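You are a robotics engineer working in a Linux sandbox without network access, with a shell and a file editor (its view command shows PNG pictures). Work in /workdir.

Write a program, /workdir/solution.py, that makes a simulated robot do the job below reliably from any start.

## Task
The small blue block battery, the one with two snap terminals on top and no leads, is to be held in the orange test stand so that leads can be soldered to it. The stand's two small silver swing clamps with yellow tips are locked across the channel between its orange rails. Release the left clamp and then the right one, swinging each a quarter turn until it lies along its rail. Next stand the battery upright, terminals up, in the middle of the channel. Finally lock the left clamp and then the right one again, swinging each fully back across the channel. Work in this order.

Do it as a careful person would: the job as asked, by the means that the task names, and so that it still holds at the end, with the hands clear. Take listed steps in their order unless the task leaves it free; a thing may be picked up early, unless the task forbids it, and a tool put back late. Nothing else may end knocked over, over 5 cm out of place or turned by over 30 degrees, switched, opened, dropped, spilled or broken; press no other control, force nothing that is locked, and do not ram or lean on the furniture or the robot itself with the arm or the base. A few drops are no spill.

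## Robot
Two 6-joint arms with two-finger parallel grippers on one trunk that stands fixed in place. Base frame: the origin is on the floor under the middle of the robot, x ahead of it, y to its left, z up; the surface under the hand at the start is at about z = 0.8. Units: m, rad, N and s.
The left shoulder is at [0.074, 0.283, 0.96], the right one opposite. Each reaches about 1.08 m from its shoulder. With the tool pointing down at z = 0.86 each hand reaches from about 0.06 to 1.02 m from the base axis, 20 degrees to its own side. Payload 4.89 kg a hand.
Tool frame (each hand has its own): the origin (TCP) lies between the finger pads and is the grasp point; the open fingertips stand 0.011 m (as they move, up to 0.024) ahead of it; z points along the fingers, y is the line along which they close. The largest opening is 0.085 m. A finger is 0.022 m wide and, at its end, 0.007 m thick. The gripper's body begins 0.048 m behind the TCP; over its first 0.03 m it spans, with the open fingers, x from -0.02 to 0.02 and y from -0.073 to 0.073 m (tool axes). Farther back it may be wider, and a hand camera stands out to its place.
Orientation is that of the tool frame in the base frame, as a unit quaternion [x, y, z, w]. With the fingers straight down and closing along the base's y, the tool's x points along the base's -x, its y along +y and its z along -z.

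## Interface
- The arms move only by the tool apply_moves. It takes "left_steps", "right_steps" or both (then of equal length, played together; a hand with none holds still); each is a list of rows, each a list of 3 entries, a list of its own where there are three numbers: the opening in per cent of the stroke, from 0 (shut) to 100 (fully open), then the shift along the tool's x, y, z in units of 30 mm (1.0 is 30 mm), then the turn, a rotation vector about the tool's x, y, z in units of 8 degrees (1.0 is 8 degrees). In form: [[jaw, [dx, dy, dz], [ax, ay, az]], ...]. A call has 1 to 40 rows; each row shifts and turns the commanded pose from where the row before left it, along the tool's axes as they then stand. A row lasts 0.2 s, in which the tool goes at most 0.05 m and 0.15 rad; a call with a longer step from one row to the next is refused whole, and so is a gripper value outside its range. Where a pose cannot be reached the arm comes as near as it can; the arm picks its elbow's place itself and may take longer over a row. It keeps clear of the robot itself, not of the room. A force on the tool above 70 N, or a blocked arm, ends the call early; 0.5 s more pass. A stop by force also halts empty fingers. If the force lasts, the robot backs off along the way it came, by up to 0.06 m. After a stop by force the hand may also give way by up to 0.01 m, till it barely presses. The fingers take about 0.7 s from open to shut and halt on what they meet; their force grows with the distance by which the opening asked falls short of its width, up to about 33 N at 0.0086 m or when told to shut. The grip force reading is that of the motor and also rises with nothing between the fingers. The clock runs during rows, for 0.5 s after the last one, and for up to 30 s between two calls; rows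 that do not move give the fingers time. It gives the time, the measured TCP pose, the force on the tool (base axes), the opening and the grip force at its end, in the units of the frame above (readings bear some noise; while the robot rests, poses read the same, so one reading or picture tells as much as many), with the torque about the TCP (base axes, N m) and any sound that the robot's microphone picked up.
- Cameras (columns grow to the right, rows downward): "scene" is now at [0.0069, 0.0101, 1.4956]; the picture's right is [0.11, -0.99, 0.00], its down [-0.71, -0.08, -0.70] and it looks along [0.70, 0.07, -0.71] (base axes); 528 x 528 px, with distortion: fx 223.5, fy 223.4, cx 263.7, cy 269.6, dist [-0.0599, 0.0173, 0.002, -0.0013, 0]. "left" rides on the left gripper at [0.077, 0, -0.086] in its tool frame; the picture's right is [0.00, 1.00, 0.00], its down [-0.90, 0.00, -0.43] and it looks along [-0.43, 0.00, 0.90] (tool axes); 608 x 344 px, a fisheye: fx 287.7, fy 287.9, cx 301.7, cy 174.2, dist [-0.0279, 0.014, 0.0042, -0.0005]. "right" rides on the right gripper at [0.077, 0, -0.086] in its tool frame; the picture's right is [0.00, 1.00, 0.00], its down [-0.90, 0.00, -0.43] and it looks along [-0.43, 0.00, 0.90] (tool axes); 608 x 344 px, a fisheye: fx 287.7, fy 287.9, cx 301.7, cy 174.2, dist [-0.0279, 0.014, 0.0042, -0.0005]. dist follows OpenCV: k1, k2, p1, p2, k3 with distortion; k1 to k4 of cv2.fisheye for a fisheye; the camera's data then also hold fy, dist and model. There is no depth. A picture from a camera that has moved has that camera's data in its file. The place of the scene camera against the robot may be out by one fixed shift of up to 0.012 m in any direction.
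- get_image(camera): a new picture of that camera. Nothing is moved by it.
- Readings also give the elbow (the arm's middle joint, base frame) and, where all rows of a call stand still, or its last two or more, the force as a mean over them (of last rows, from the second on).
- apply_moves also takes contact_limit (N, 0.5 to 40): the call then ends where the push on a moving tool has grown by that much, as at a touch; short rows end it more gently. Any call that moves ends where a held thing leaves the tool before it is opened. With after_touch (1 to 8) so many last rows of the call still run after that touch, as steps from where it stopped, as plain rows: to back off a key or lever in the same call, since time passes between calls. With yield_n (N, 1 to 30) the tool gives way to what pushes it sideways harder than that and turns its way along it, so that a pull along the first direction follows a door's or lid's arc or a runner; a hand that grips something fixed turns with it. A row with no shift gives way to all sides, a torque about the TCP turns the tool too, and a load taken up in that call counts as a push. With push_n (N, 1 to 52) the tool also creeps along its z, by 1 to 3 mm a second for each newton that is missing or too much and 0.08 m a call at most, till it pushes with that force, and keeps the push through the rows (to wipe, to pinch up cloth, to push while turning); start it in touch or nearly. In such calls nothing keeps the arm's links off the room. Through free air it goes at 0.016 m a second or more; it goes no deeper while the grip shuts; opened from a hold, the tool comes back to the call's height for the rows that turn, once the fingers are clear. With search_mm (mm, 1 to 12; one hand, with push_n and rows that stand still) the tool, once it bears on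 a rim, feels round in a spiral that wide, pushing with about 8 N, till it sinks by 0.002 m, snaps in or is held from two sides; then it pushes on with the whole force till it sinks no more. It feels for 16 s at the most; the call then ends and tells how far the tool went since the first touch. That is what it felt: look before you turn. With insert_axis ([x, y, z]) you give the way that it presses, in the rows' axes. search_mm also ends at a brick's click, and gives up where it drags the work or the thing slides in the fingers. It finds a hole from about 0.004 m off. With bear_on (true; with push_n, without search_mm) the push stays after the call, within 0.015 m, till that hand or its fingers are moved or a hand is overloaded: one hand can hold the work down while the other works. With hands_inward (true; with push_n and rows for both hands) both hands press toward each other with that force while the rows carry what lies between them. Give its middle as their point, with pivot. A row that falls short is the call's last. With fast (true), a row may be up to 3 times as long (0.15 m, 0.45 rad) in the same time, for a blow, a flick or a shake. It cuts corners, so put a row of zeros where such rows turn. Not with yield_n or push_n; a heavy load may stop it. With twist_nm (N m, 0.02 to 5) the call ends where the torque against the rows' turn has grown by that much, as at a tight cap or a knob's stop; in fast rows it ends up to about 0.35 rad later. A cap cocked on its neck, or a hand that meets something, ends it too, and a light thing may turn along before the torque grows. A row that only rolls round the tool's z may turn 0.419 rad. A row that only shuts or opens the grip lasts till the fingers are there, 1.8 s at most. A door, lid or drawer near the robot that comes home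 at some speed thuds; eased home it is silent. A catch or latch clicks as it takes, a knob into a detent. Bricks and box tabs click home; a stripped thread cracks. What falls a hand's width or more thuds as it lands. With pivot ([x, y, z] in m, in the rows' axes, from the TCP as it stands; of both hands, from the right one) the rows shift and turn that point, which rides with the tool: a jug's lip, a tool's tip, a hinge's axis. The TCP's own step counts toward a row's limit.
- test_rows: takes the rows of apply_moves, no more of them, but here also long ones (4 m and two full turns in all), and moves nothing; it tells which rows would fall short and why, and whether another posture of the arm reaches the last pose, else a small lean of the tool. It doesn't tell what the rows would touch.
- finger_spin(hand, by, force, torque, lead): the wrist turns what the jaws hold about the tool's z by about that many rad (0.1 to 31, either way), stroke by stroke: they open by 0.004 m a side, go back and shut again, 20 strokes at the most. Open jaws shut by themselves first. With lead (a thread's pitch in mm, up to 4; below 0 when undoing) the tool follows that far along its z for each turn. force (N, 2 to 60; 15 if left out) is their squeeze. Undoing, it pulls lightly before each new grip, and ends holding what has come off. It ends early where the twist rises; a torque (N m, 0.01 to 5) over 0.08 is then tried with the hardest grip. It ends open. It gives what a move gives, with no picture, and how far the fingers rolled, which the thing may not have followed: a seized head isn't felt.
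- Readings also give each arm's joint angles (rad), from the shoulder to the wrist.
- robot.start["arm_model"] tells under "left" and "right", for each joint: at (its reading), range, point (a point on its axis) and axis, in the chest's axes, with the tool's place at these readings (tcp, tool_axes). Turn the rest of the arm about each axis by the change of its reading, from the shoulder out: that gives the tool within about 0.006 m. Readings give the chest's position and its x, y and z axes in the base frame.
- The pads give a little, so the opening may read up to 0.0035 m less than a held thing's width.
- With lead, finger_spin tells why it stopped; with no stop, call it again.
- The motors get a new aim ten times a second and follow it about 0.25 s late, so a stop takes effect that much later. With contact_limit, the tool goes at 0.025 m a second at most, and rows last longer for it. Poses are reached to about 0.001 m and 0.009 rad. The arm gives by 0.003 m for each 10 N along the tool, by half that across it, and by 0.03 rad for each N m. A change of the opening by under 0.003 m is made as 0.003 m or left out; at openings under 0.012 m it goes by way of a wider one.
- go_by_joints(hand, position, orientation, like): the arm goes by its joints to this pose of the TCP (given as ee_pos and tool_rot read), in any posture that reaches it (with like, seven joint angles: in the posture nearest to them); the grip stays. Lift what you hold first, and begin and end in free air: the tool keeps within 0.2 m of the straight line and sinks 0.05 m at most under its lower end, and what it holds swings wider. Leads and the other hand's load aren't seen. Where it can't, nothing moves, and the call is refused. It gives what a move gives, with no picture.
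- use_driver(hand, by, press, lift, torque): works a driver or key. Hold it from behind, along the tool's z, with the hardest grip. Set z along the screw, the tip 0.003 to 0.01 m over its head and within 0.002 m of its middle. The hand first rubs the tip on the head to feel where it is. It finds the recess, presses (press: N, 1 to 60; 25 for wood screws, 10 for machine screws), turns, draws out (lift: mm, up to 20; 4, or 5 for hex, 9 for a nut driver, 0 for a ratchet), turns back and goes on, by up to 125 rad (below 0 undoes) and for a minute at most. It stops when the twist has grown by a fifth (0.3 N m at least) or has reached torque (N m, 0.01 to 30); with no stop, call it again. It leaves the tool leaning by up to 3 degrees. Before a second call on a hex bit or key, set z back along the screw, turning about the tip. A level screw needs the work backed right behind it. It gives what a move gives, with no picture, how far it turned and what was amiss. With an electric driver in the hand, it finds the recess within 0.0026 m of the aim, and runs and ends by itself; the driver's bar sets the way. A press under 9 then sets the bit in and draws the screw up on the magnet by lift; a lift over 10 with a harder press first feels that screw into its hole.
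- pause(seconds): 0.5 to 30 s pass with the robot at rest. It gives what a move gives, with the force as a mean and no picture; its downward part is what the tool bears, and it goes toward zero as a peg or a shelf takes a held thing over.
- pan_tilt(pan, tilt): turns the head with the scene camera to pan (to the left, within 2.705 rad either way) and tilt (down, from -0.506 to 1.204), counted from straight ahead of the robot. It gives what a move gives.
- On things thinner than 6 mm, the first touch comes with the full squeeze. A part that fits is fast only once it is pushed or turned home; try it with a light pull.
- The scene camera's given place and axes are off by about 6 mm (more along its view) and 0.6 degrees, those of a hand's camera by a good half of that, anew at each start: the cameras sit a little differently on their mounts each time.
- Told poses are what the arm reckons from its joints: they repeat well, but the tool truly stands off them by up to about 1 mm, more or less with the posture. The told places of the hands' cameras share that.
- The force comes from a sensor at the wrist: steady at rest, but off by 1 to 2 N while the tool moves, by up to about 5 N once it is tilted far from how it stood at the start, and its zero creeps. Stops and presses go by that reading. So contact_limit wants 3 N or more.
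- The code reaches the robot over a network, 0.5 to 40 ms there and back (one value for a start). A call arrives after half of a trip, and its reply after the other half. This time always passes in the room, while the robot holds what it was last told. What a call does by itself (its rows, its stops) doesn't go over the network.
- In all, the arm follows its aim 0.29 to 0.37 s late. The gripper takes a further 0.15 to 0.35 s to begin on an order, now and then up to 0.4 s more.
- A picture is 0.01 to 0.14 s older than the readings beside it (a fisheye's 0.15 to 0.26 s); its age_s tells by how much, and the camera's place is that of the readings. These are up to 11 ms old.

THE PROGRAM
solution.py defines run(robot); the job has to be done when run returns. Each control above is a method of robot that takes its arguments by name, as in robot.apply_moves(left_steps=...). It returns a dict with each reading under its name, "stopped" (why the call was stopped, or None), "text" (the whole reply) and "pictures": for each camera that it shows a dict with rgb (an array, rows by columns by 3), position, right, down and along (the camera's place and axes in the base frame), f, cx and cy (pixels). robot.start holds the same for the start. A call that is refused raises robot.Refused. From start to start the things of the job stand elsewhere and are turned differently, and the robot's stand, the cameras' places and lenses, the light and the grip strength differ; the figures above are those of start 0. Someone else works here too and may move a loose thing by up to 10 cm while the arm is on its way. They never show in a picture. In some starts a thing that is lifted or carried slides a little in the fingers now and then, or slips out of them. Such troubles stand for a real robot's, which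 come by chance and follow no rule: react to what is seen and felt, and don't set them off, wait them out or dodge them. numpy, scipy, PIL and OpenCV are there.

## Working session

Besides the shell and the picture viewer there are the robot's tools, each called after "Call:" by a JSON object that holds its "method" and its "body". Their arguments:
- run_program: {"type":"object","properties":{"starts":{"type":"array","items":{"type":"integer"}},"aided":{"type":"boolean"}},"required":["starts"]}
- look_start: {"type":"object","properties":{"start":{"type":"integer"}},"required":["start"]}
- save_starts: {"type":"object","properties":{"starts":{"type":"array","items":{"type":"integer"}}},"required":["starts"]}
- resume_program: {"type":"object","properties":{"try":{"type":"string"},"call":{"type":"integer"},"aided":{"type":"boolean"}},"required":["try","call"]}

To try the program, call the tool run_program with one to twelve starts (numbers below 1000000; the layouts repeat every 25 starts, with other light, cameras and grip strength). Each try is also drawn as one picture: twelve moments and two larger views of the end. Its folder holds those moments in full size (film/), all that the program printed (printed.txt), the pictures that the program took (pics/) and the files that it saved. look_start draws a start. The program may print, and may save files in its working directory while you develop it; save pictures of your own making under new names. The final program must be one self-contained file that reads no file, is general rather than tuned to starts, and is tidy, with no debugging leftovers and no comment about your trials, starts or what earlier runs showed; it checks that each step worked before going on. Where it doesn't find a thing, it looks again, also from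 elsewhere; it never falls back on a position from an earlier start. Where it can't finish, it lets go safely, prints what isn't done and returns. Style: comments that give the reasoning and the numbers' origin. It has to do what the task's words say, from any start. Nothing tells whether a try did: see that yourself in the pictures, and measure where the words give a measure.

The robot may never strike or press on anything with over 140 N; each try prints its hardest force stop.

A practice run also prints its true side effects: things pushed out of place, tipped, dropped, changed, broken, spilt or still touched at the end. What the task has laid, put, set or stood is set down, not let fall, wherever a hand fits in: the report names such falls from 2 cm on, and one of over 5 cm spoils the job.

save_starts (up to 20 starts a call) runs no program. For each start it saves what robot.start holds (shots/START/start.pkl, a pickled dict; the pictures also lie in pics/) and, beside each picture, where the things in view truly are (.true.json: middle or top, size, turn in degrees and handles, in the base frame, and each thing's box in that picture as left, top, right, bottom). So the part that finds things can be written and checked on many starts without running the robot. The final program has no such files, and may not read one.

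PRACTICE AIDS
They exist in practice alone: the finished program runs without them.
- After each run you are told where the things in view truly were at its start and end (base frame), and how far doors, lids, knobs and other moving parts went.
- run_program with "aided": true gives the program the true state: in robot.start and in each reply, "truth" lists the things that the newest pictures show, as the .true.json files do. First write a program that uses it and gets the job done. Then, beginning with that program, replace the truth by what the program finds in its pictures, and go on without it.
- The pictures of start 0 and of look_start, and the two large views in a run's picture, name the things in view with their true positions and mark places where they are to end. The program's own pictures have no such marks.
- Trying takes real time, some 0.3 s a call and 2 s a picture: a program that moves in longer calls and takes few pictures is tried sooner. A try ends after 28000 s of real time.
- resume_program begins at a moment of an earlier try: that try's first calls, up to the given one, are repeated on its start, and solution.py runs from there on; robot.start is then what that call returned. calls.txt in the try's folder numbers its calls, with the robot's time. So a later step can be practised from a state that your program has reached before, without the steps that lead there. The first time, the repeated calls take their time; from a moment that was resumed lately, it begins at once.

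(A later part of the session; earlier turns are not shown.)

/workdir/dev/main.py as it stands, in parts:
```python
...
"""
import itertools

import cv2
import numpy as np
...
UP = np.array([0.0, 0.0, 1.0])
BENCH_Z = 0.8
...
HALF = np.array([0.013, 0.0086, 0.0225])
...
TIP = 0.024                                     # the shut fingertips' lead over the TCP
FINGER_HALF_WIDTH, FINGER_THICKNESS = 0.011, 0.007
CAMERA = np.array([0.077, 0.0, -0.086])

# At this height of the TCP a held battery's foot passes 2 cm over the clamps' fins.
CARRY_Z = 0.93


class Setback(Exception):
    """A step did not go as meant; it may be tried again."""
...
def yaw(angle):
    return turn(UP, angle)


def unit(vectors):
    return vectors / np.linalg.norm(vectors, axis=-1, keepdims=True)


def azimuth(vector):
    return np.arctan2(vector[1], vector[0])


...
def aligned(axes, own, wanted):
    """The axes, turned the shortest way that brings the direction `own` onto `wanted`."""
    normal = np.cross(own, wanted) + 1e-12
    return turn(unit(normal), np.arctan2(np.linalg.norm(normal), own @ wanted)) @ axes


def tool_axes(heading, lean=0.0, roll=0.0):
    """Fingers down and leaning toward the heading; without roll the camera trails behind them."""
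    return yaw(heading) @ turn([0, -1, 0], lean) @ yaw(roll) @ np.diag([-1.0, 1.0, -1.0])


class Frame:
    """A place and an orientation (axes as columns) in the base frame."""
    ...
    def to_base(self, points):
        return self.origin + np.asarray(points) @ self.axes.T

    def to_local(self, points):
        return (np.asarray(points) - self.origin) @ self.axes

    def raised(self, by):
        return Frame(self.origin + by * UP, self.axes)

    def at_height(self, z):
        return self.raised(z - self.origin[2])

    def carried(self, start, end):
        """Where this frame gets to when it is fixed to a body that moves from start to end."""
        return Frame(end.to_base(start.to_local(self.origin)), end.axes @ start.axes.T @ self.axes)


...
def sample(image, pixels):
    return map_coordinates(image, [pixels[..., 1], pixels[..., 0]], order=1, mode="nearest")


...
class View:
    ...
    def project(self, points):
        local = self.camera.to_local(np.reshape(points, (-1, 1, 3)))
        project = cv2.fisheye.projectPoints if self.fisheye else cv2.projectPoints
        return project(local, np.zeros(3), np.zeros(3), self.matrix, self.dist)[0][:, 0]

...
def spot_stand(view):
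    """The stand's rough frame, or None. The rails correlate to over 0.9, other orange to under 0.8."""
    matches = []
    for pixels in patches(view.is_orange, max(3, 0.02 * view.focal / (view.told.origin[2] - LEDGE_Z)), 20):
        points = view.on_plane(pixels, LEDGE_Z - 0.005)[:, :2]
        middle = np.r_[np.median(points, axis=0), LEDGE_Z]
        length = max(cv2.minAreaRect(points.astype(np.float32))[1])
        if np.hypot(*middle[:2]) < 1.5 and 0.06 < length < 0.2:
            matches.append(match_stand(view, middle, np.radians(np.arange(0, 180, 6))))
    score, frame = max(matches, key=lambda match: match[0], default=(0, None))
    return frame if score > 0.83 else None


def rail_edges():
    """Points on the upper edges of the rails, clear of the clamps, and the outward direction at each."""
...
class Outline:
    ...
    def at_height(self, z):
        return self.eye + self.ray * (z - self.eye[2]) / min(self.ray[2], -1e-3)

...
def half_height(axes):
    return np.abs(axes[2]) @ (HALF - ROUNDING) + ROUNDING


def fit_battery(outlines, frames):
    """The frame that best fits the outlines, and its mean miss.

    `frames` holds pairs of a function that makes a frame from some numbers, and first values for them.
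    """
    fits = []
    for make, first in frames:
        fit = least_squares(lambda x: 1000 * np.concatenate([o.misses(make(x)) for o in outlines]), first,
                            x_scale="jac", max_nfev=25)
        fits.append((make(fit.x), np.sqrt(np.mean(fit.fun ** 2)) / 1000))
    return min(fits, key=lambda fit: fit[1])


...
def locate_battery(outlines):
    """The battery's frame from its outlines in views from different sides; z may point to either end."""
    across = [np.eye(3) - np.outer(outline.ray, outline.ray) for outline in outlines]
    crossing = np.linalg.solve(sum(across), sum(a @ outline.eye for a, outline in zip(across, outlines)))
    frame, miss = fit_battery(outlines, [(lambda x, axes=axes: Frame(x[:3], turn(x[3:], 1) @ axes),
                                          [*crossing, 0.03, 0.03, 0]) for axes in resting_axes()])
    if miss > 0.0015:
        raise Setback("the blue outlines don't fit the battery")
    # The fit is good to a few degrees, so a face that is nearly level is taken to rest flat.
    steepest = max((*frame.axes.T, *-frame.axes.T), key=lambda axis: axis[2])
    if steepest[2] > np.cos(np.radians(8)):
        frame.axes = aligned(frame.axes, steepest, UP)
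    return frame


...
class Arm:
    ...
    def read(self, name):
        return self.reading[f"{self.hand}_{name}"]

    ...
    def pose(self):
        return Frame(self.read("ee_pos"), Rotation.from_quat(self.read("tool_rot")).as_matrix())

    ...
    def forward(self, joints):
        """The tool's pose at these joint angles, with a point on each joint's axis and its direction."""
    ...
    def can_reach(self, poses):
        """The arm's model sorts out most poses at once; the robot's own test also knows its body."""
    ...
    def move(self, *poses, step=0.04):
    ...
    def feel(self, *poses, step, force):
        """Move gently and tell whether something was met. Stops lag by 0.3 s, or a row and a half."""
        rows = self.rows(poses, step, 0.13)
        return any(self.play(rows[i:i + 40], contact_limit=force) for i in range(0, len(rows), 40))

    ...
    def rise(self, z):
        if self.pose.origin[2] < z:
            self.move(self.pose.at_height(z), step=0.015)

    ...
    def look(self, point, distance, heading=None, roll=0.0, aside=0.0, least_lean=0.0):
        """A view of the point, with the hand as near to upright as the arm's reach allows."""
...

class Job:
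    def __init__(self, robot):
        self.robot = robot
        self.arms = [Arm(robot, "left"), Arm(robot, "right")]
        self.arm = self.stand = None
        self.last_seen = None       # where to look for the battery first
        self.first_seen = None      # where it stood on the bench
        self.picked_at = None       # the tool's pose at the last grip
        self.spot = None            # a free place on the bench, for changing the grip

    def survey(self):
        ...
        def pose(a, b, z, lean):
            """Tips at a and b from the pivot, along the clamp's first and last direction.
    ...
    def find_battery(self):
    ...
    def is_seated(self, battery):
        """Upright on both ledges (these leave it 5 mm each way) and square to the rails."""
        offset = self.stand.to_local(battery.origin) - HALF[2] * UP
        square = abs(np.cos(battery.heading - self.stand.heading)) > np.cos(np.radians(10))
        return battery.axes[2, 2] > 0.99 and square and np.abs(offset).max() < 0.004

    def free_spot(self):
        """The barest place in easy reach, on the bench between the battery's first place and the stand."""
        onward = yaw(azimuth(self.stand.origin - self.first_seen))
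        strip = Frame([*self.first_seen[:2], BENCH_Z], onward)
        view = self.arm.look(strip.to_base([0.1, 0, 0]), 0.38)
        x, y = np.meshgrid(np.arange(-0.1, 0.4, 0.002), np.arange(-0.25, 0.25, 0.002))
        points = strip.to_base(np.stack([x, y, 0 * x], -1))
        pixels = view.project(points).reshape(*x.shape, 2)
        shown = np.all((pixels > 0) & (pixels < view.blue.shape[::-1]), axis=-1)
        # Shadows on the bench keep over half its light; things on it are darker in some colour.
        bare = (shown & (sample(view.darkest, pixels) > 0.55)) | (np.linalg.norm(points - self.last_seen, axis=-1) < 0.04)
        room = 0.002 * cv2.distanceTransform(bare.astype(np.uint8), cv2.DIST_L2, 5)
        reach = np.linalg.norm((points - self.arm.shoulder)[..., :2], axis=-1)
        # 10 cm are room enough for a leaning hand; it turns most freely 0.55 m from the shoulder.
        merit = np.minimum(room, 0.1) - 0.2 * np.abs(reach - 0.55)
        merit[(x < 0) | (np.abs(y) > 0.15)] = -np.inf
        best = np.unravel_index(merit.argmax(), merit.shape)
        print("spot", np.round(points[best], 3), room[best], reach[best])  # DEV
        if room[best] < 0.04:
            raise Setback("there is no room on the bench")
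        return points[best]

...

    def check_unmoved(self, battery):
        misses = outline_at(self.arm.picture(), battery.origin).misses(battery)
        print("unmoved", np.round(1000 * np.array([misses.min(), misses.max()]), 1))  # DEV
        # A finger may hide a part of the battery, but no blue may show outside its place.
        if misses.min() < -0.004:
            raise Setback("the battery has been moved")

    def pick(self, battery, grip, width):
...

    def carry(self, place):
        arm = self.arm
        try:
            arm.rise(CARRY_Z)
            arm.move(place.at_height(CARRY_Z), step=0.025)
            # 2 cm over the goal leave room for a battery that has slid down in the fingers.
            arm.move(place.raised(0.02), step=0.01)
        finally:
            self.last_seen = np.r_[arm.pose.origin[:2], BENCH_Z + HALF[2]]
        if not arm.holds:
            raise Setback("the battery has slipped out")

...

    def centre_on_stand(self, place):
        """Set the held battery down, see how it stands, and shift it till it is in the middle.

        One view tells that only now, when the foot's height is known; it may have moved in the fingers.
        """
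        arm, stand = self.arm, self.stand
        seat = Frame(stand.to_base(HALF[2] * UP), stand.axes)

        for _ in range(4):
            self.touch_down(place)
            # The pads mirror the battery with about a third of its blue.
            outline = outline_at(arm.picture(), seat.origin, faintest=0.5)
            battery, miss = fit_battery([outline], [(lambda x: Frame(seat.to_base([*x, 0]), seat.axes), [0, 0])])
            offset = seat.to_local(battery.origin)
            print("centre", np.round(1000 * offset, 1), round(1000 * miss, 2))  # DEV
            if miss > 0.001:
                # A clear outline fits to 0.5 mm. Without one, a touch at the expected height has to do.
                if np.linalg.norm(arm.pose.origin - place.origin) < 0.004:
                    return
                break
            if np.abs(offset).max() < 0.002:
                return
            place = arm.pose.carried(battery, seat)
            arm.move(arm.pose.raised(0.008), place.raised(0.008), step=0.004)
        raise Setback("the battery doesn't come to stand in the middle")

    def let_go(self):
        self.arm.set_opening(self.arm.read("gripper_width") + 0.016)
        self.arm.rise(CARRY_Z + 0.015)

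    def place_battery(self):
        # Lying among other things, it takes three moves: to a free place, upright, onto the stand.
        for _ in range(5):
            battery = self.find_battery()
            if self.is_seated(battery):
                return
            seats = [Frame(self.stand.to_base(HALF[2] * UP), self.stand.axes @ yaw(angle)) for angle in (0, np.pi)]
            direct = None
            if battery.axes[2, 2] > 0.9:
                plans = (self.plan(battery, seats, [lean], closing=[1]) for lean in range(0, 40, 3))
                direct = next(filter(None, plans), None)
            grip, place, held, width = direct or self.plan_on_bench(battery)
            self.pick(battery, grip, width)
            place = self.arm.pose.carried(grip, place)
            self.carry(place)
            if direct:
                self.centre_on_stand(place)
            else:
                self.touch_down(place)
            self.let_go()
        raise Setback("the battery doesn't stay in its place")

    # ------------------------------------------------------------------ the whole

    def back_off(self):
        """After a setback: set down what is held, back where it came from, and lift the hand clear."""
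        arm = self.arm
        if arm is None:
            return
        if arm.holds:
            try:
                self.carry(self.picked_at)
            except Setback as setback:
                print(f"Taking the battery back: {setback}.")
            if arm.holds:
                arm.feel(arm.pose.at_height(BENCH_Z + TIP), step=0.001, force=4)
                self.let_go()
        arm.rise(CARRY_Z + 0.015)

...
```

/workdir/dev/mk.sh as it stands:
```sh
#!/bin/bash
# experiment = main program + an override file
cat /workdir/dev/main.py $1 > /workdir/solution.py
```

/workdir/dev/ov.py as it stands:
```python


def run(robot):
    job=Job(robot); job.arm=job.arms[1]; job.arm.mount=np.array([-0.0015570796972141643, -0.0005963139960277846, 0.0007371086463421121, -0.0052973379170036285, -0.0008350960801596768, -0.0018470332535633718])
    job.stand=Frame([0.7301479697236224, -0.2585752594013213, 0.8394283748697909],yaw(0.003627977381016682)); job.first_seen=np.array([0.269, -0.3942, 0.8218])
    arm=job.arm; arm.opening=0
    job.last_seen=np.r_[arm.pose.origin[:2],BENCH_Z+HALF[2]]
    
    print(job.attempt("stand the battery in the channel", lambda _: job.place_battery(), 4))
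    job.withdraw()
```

View /workdir/runs/016_start34/film.png

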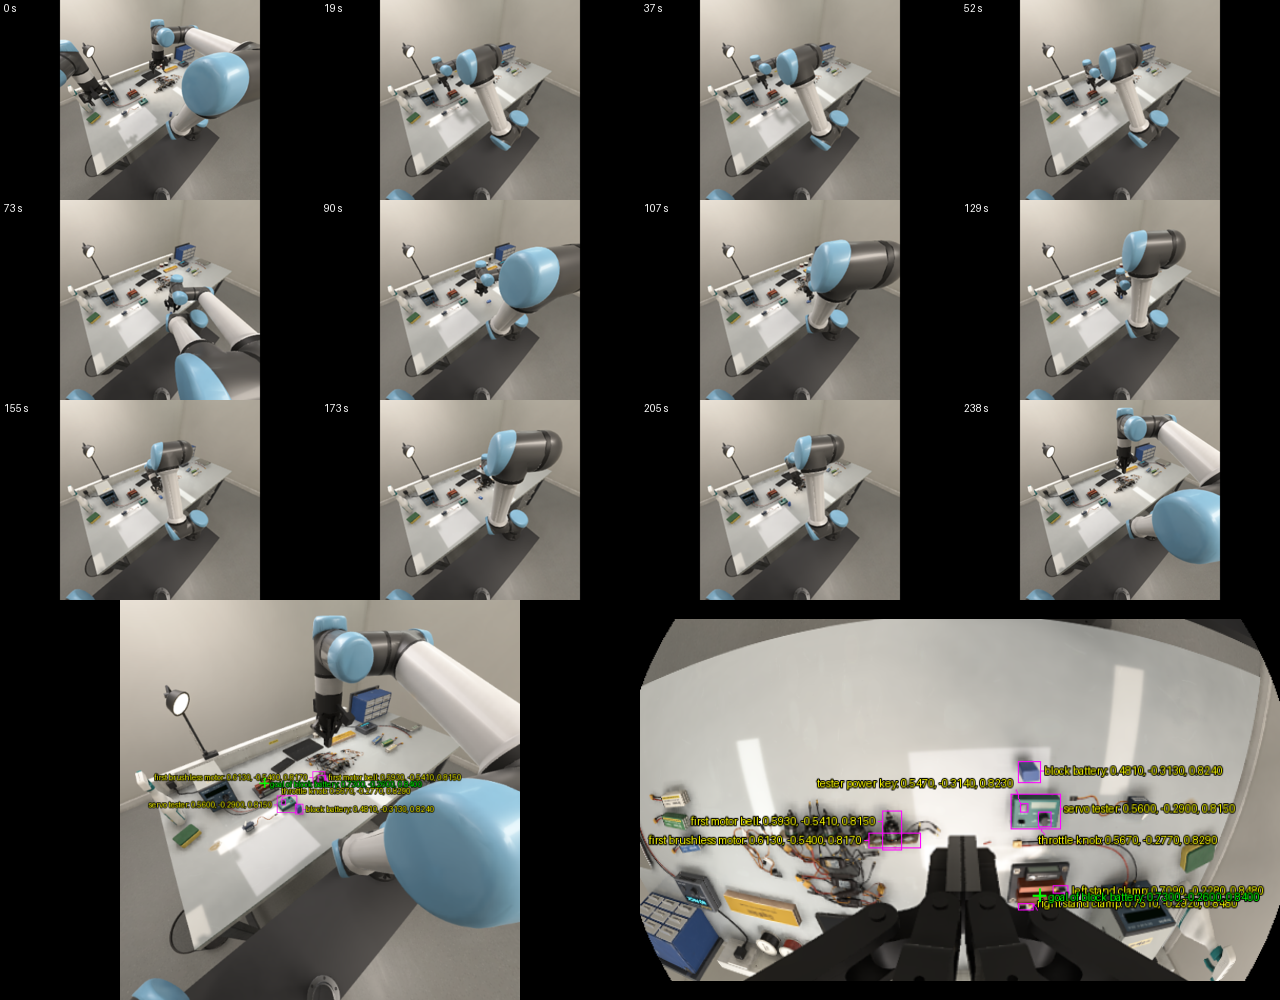

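View /tmp/m.png

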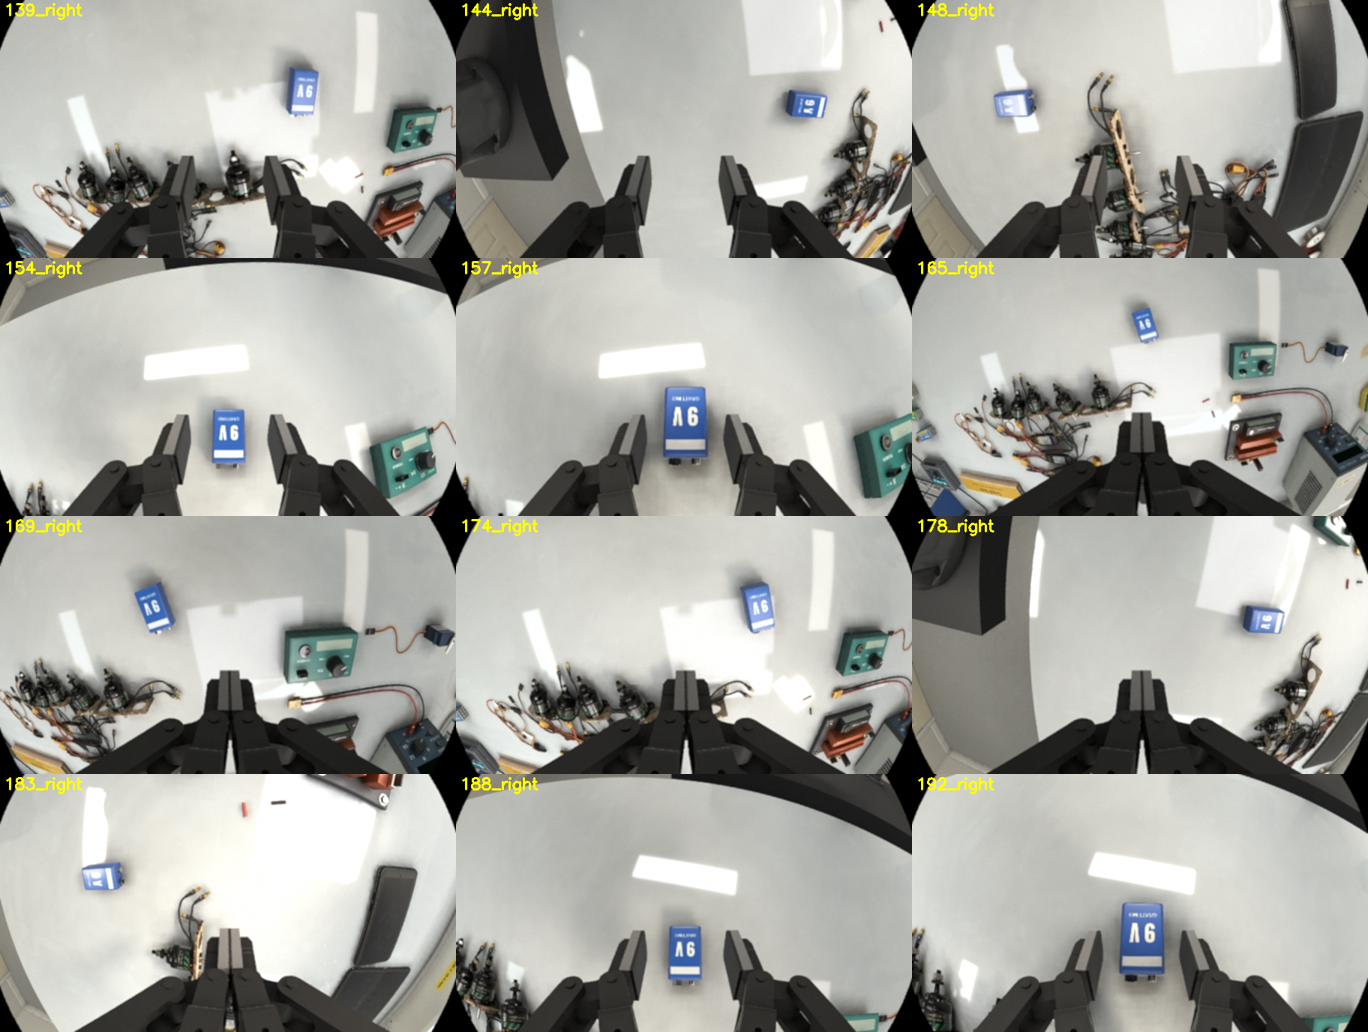

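```bash
cd /workdir/dev; cp main.py main_v1.py; python - <<'E'
s=open('main.py').read()
def rep(a,b,new):
    global s
    i=s.index(a); j=s.index(b,i)
    s=s[:i]+new+s[j:]
s=s.replace('''# At this height of the TCP a held battery's foot passes 2 cm over the clamps' fins.
CARRY_Z = 0.93
''','''# Heights of the TCP at which a held battery passes 3 cm over the clamps' fins, and at which it
# can be turned with its corners 2 cm over the bench.
CARRY_Z, TURN_Z = 0.92, 0.86
''')
s=s.replace('''def fit_battery(outlines, frames):''','''def levelled(axes):
    """The axes, turned so that the steepest of them is upright."""
    return aligned(axes, max((*axes.T, *-axes.T), key=lambda axis: axis[2]), UP)


def fit_battery(outlines, frames):''')
rep("    steepest = max((*frame.axes.T","    return frame\n\n\ndef terminals_out",'''    if np.abs(frame.axes[2]).max() > np.cos(np.radians(8)):
        frame.axes = levelled(frame.axes)
''')
rep("    def free_spot(self):","    def check_unmoved",'''    def room_around(self, frame, battery):
        """A grid of points on the bench round the frame, and how far each is from any other thing."""
        view = self.arm.look(frame.origin, 0.38)
        x, y = np.meshgrid(*[np.arange(-0.25, 0.25, 0.002)] * 2)
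        points = frame.to_base(np.stack([x, y, 0 * x], -1))
        pixels = view.project(points).reshape(*x.shape, 2)
        shown = np.all((pixels > 0) & (pixels < view.blue.shape[::-1]), axis=-1)
        # Shadows on the bench keep over half its light; things on it are darker in some colour.
        bare = (shown & (sample(view.darkest, pixels) > 0.55)) | (np.linalg.norm(points - battery.origin, axis=-1) < 0.045)
        return points.reshape(-1, 3), 0.002 * cv2.distanceTransform(bare.astype(np.uint8), cv2.DIST_L2, 5).ravel()

    def rests_free(self, battery):
        """On the bench itself, with the 7 cm round it that a leaning hand needs."""
        if battery.origin[2] - half_height(battery.axes) > BENCH_Z + 0.006 or np.abs(battery.axes[2]).max() < 0.99:
            return False
        points, room = self.room_around(Frame(battery.origin, np.eye(3)).at_height(BENCH_Z), battery)
        print("room", room[np.linalg.norm(points - battery.origin, axis=1).argmin()])  # DEV
        return room[np.linalg.norm(points - battery.origin, axis=1).argmin()] > 0.07

    def free_spot(self, battery):
        """The barest place in easy reach, on the bench between the battery's first place and the stand."""
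        onward = yaw(azimuth(self.stand.origin - self.first_seen))
        strip = Frame(self.first_seen + 0.1 * onward[:, 0], onward).at_height(BENCH_Z)
        points, room = self.room_around(strip, battery)
        x, y, _ = strip.to_local(points).T
        reach = np.linalg.norm((points - self.arm.shoulder)[:, :2], axis=1)
        # More than 10 cm of room are of no use; the hand turns most freely 0.55 m from the shoulder.
        merit = np.minimum(room, 0.1) - 0.2 * np.abs(reach - 0.55)
        best = np.where((x > -0.1) & (np.abs(y) < 0.15), merit, -np.inf).argmax()
        print("spot", np.round(points[best], 3), room[best], reach[best])  # DEV
        if room[best] < 0.04:
            raise Setback("there is no room on the bench")
        return points[best]

    def plan(self, battery, goals, leans, closing=(1, 0), height=CARRY_Z):
        """The first Transfer, closing along one of these axes of the battery, to one of the goals; or None."""
        for goal, lean, axis, sense in itertools.product(goals, np.radians(leans), closing, (1, -1)):
            line = sense * battery.axes[:, axis]
            if abs(line[2]) > 0.75:
                continue
            # Shutting, the jaws turn a battery that leans sideways square to themselves.
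            held = Frame(battery.origin, aligned(battery.axes, line, unit(line * [1, 1, 0])))
            axes = tool_axes(azimuth(line) - np.pi / 2, lean)
            # The pads hold best with their whole length, so the tips go 13 mm past the battery's middle,
            # as far as their lower corner stays 2.5 mm over what it rests on, now and at the goal.
            tips = 0.013 * axes[:, 2]
            for rest in (held.axes, goal.axes):
                up = held.axes @ rest[2]
                corner = half_height(rest) + tips @ up - FINGER_HALF_WIDTH * abs(axes[:, 0] @ up)
                tips += max(0, 0.0025 - corner) * up
            grip = Frame(battery.origin + tips - TIP * axes[:, 2], axes)
            place = grip.carried(held, goal)
            # There the jaws have to be level again, and the camera must not dip toward the bench.
            level = abs(place.axes[2, 1]) < 0.05 and place.axes[2, 2] < -0.55 and (place.axes @ CAMERA)[2] > 0
            way = [grip.at_height(CARRY_Z), grip, grip.at_height(height), place.at_height(height), place]
            if level and self.arm.can_reach(way):
                print("plan", round(np.degrees(lean)), axis, sense, np.round(goal.origin, 3))  # DEV
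                return Transfer(grip, place, 2 * HALF[axis], height)
        return None

    def plan_to_stand(self, battery):
        """By the flat faces, which leaves the fingers in the channel; as upright as the reach allows."""
        if battery.axes[2, 2] < 0.9:
            return None
        seats = [Frame(self.stand.to_base(HALF[2] * UP), self.stand.axes @ yaw(angle)) for angle in (0, np.pi)]
        return next(filter(None, (self.plan(battery, seats, [lean], closing=[1]) for lean in range(0, 40, 3))), None)

    def plan_to_tip(self, battery):
        """A quarter turn toward upright, on the spot: from its head onto a side, or from a side onto its foot."""
        if battery.axes[2, 2] > 0.7 or not self.rests_free(battery):
            return None
        across, _, terminals = battery.axes.T
        outward = np.sign(across @ (battery.origin - self.arm.shoulder)) * across
        turned = [aligned(battery.axes, terminals, new) for new in ([UP] if terminals[2] > -0.7 else [outward, -outward])]
        goals = [Frame(battery.origin, axes).at_height(BENCH_Z + half_height(axes)) for axes in turned]
        # The hand begins leaning back, its camera uppermost, and ends leaning forward.
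        return self.plan(battery, goals, (-50, -55, -45), height=TURN_Z)

    def plan_to_free_spot(self, battery):
        """The same way up, but in the open and facing so that the next grip is easy."""
        spot = self.free_spot(battery)
        axes = levelled(battery.axes)
        front = axes[:, 0] if abs(axes[2, 2]) > 0.7 else axes[:, 2]
        facing = azimuth(spot - self.arm.shoulder) - azimuth(front)
        goals = [Frame(spot + half_height(axes) * UP, yaw(facing + np.radians(off)) @ axes)
                 for off in sorted(range(-150, 181, 30), key=abs)]
        return self.plan(battery, goals, sorted(range(-45, 46, 5), key=abs))

''')
rep("    def carry(self, place):","    def centre_on_stand",'''    def carry(self, place, height):
        arm = self.arm
        try:
            arm.rise(height)
            arm.move(place.at_height(height), step=0.025)
        finally:
            self.last_seen = np.r_[arm.pose.origin[:2], BENCH_Z + HALF[2]]
        if not arm.holds:
            raise Setback("the battery has slipped out")

    def touch_down(self, place):
        """Feel all the way down, since the battery may have slid in the fingers; the last of it slowly."""
        arm = self.arm
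        met = arm.feel(place.raised(0.005), step=0.002, force=4) or arm.feel(place.raised(-0.008), step=0.0006, force=4)
        print("touch", met, np.round(1000 * (arm.pose.origin - place.origin), 1), arm.read("ft_force"))  # DEV
        if not arm.holds:
            raise Setback("the battery has slipped out")
        if not met:
            raise Setback("the battery has met nothing to stand on")

''')
rep("    def place_battery(self):","    # ------------------------------------------------------------------ the whole",'''    def place_battery(self):
        # On its head among other things it takes four moves: into the open, two quarter turns, onto the stand.
        for _ in range(6):
            battery = self.find_battery()
            if self.is_seated(battery):
                return
            direct = self.plan_to_stand(battery)
            transfer = direct or self.plan_to_tip(battery) or self.plan_to_free_spot(battery)
            if transfer is None:
                raise Setback("the battery is out of reach")
            self.pick(battery, transfer.grip, transfer.width)
            place = self.arm.pose.carried(transfer.grip, transfer.place)
            self.carry(place, transfer.height)
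            if direct:
                self.centre_on_stand(place)
            else:
                self.touch_down(place)
            self.let_go()
        raise Setback("the battery doesn't stay in its place")

''')
s=s.replace("        self.spot = None            # a free place on the bench, for changing the grip\n","")
s=s.replace("self.carry(self.picked_at)","self.carry(self.picked_at, CARRY_Z)")
s=s.replace("arm.feel(arm.pose.at_height(BENCH_Z + TIP), step=0.001, force=4)","arm.feel(arm.pose.at_height(BENCH_Z + TIP), step=0.002, force=4)")
s=s.replace("import itertools\n","import itertools\nfrom collections import namedtuple\n")
s=s.replace('''class Job:
''','''# One move of the battery: the tool's pose at the grip and at the goal, the battery's width between
# the jaws, and the TCP's height on the way.
Transfer = namedtuple("Transfer", "grip place width height")


class Job:
''')
open('main.py','w').write(s)
E
./mk.sh ov.py; python -c "import main"
```

```text
(no output)
```

Call:
{"method": "resume_program", "body": {"try": "016_start34", "call": 168}}

```text
start 34: the program ran to its end; ended at 380 s after 131 calls; force stops 0; side effects: none; picture: runs/017_start34/film.png
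truly, at the start (base frame, m): right stand clamp middle [0.741, -0.282, 0.848], turned to 90.0 degrees (shut 0.0, open 90.0); block battery middle [0.268, -0.395, 0.824], turned 116.0 degrees; test stand channel top [0.73, -0.26, 0.84], turned -90.0 degrees; servo horn middle [0.551, -0.074, 0.84], turned to -31.0 degrees (shut -60.0, open 60.0); servo middle [0.545, -0.08, 0.819], turned -90.0 degrees; tester power key middle [0.547, -0.314, 0.823], slid to -0.0 (shut 0.0, open 0.002); first motor bell middle [0.593, -0.541, 0.815], turned to -0.0 degrees (shut 0.0, open 360.0); motor lead middle [0.604, -0.521, 0.812]; motor lead middle [0.599, -0.518, 0.809]; motor lead middle [0.608, -0.53, 0.814]; throttle knob middle [0.567, -0.277, 0.829], turned to 0.0 degrees (shut 0.0, open 240.0); servo lead middle [0.553, -0.154, 0.801]; first brushless motor middle [0.613, -0.54, 0.817], turned -85.0 degrees; supply power key middle [0.748, -0.003, 0.876], slid to -0.0 (shut 0.0, open 0.002); servo tester middle [0.56, -0.29, 0.815], turned -90.0 degrees; voltage knob middle [0.743, -0.062, 0.864], turned to 0.0 degrees (shut 0.0, open 240.0)
truly, at the end (base frame, m): left stand clamp middle [0.709, -0.228, 0.848], turned to -0.0 degrees (shut 0.0, open 90.0); right stand clamp middle [0.751, -0.292, 0.848], turned to -0.0 degrees (shut 0.0, open 90.0); block battery middle [0.73, -0.259, 0.864], turned 0.0 degrees; test stand channel top [0.73, -0.26, 0.84], turned -90.0 degrees; tester power key middle [0.547, -0.314, 0.823], slid to -0.0 (shut 0.0, open 0.002); throttle knob middle [0.567, -0.277, 0.829], turned to 0.0 degrees (shut 0.0, open 240.0); servo tester middle [0.56, -0.29, 0.815], turned -90.0 degrees; first motor bell middle [0.593, -0.541, 0.815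], turned to -0.0 degrees (shut 0.0, open 360.0); motor lead middle [0.599, -0.518, 0.809]; first brushless motor middle [0.613, -0.54, 0.817], turned -85.0 degrees
truly, parts that move: right stand clamp turns from 0 (shut) to 90 (open) degrees: 90 at the start, -0 to 90 on the way, -0 at the end; servo horn turns from -60 (shut) to 60 (open) degrees: -31 at the start, -31 to -31 on the way, -31 at the end; tester power key slides from 0 (shut) to 2 (open) mm: -0 at the start, -0 to -0 on the way, -0 at the end; first motor bell turns from 0 (shut) to 360 (open) degrees: -0 at the start, -0 to -0 on the way, -0 at the end; throttle knob turns from 0 (shut) to 240 (open) degrees: 0 at the start, 0 to 0 on the way, 0 at the end; supply power key slides from 0 (shut) to 2 (open) mm: -0 at the start, -0 to -0 on the way, -0 at the end; voltage knob turns from 0 (shut) to 240 (open) degrees: 0 at the start, 0 to 0 on the way, 0 at the end; left stand clamp turns from 0 (shut) to 90 (open) degrees: -0 at the start, -0 to -0 on the way, -0 at the end
ends [np.True_, np.True_] [0.99 0.63]
battery [ 0.6848 -0.5797  0.8122] 17.1 [-0.29  0.96  0.  ]
room 0.043544196
spot [ 0.436 -0.191  0.8  ] 0.10105739 0.4405575966794111
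plan 0 0 1 [ 0.436 -0.191  0.809]
unmoved [-1.4  0.6]
unmoved [-2.   0.1]
width 0.0276
touch True [1.3 1.  2.8] [-0.4, 0.6, 1.1]
ends [np.True_, np.True_] [0.49 0.89]
battery [ 0.4388 -0.1895  0.8084] 121.5 [ 0.85  0.52 -0.  ]
room 0.10433179
plan -50 0 1 [ 0.439 -0.19   0.823]
unmoved [-1.   1.3]
unmoved [-1.1  1.4]
width 0.0264
touch True [-0.6 -0.9  0.7] [0.8, 0.7, 2.4]
ends [np.False_, np.True_] [0.8  0.37]
battery [ 0.439  -0.1902  0.8223] 121.8 [ 0. -0.  1.]
plan 0 1 1 [ 0.73  -0.259  0.862]
unmoved [-0.8  0.9]
unmoved [-1.  1.]
width 0.0176
touch True [ 1.  -0.1  0.6] [0.2, 0.9, 0.8]
centre [ 2.1 -0.9  0. ] 0.21
touch True [ 0.4  0.2 -0.2] [0.5, 0.7, 0.7]
centre [0.6 0.7 0. ] 0.21
ends [np.True_, np.False_] [0.28 0.81]
battery [ 0.7306 -0.2581  0.8632] -0.6 [ 0. -0.  1.]
Done: stand the battery in the channel.
True
```

```bash
cd /workdir/dev; ./mk.sh
```

```text
(no output)
```

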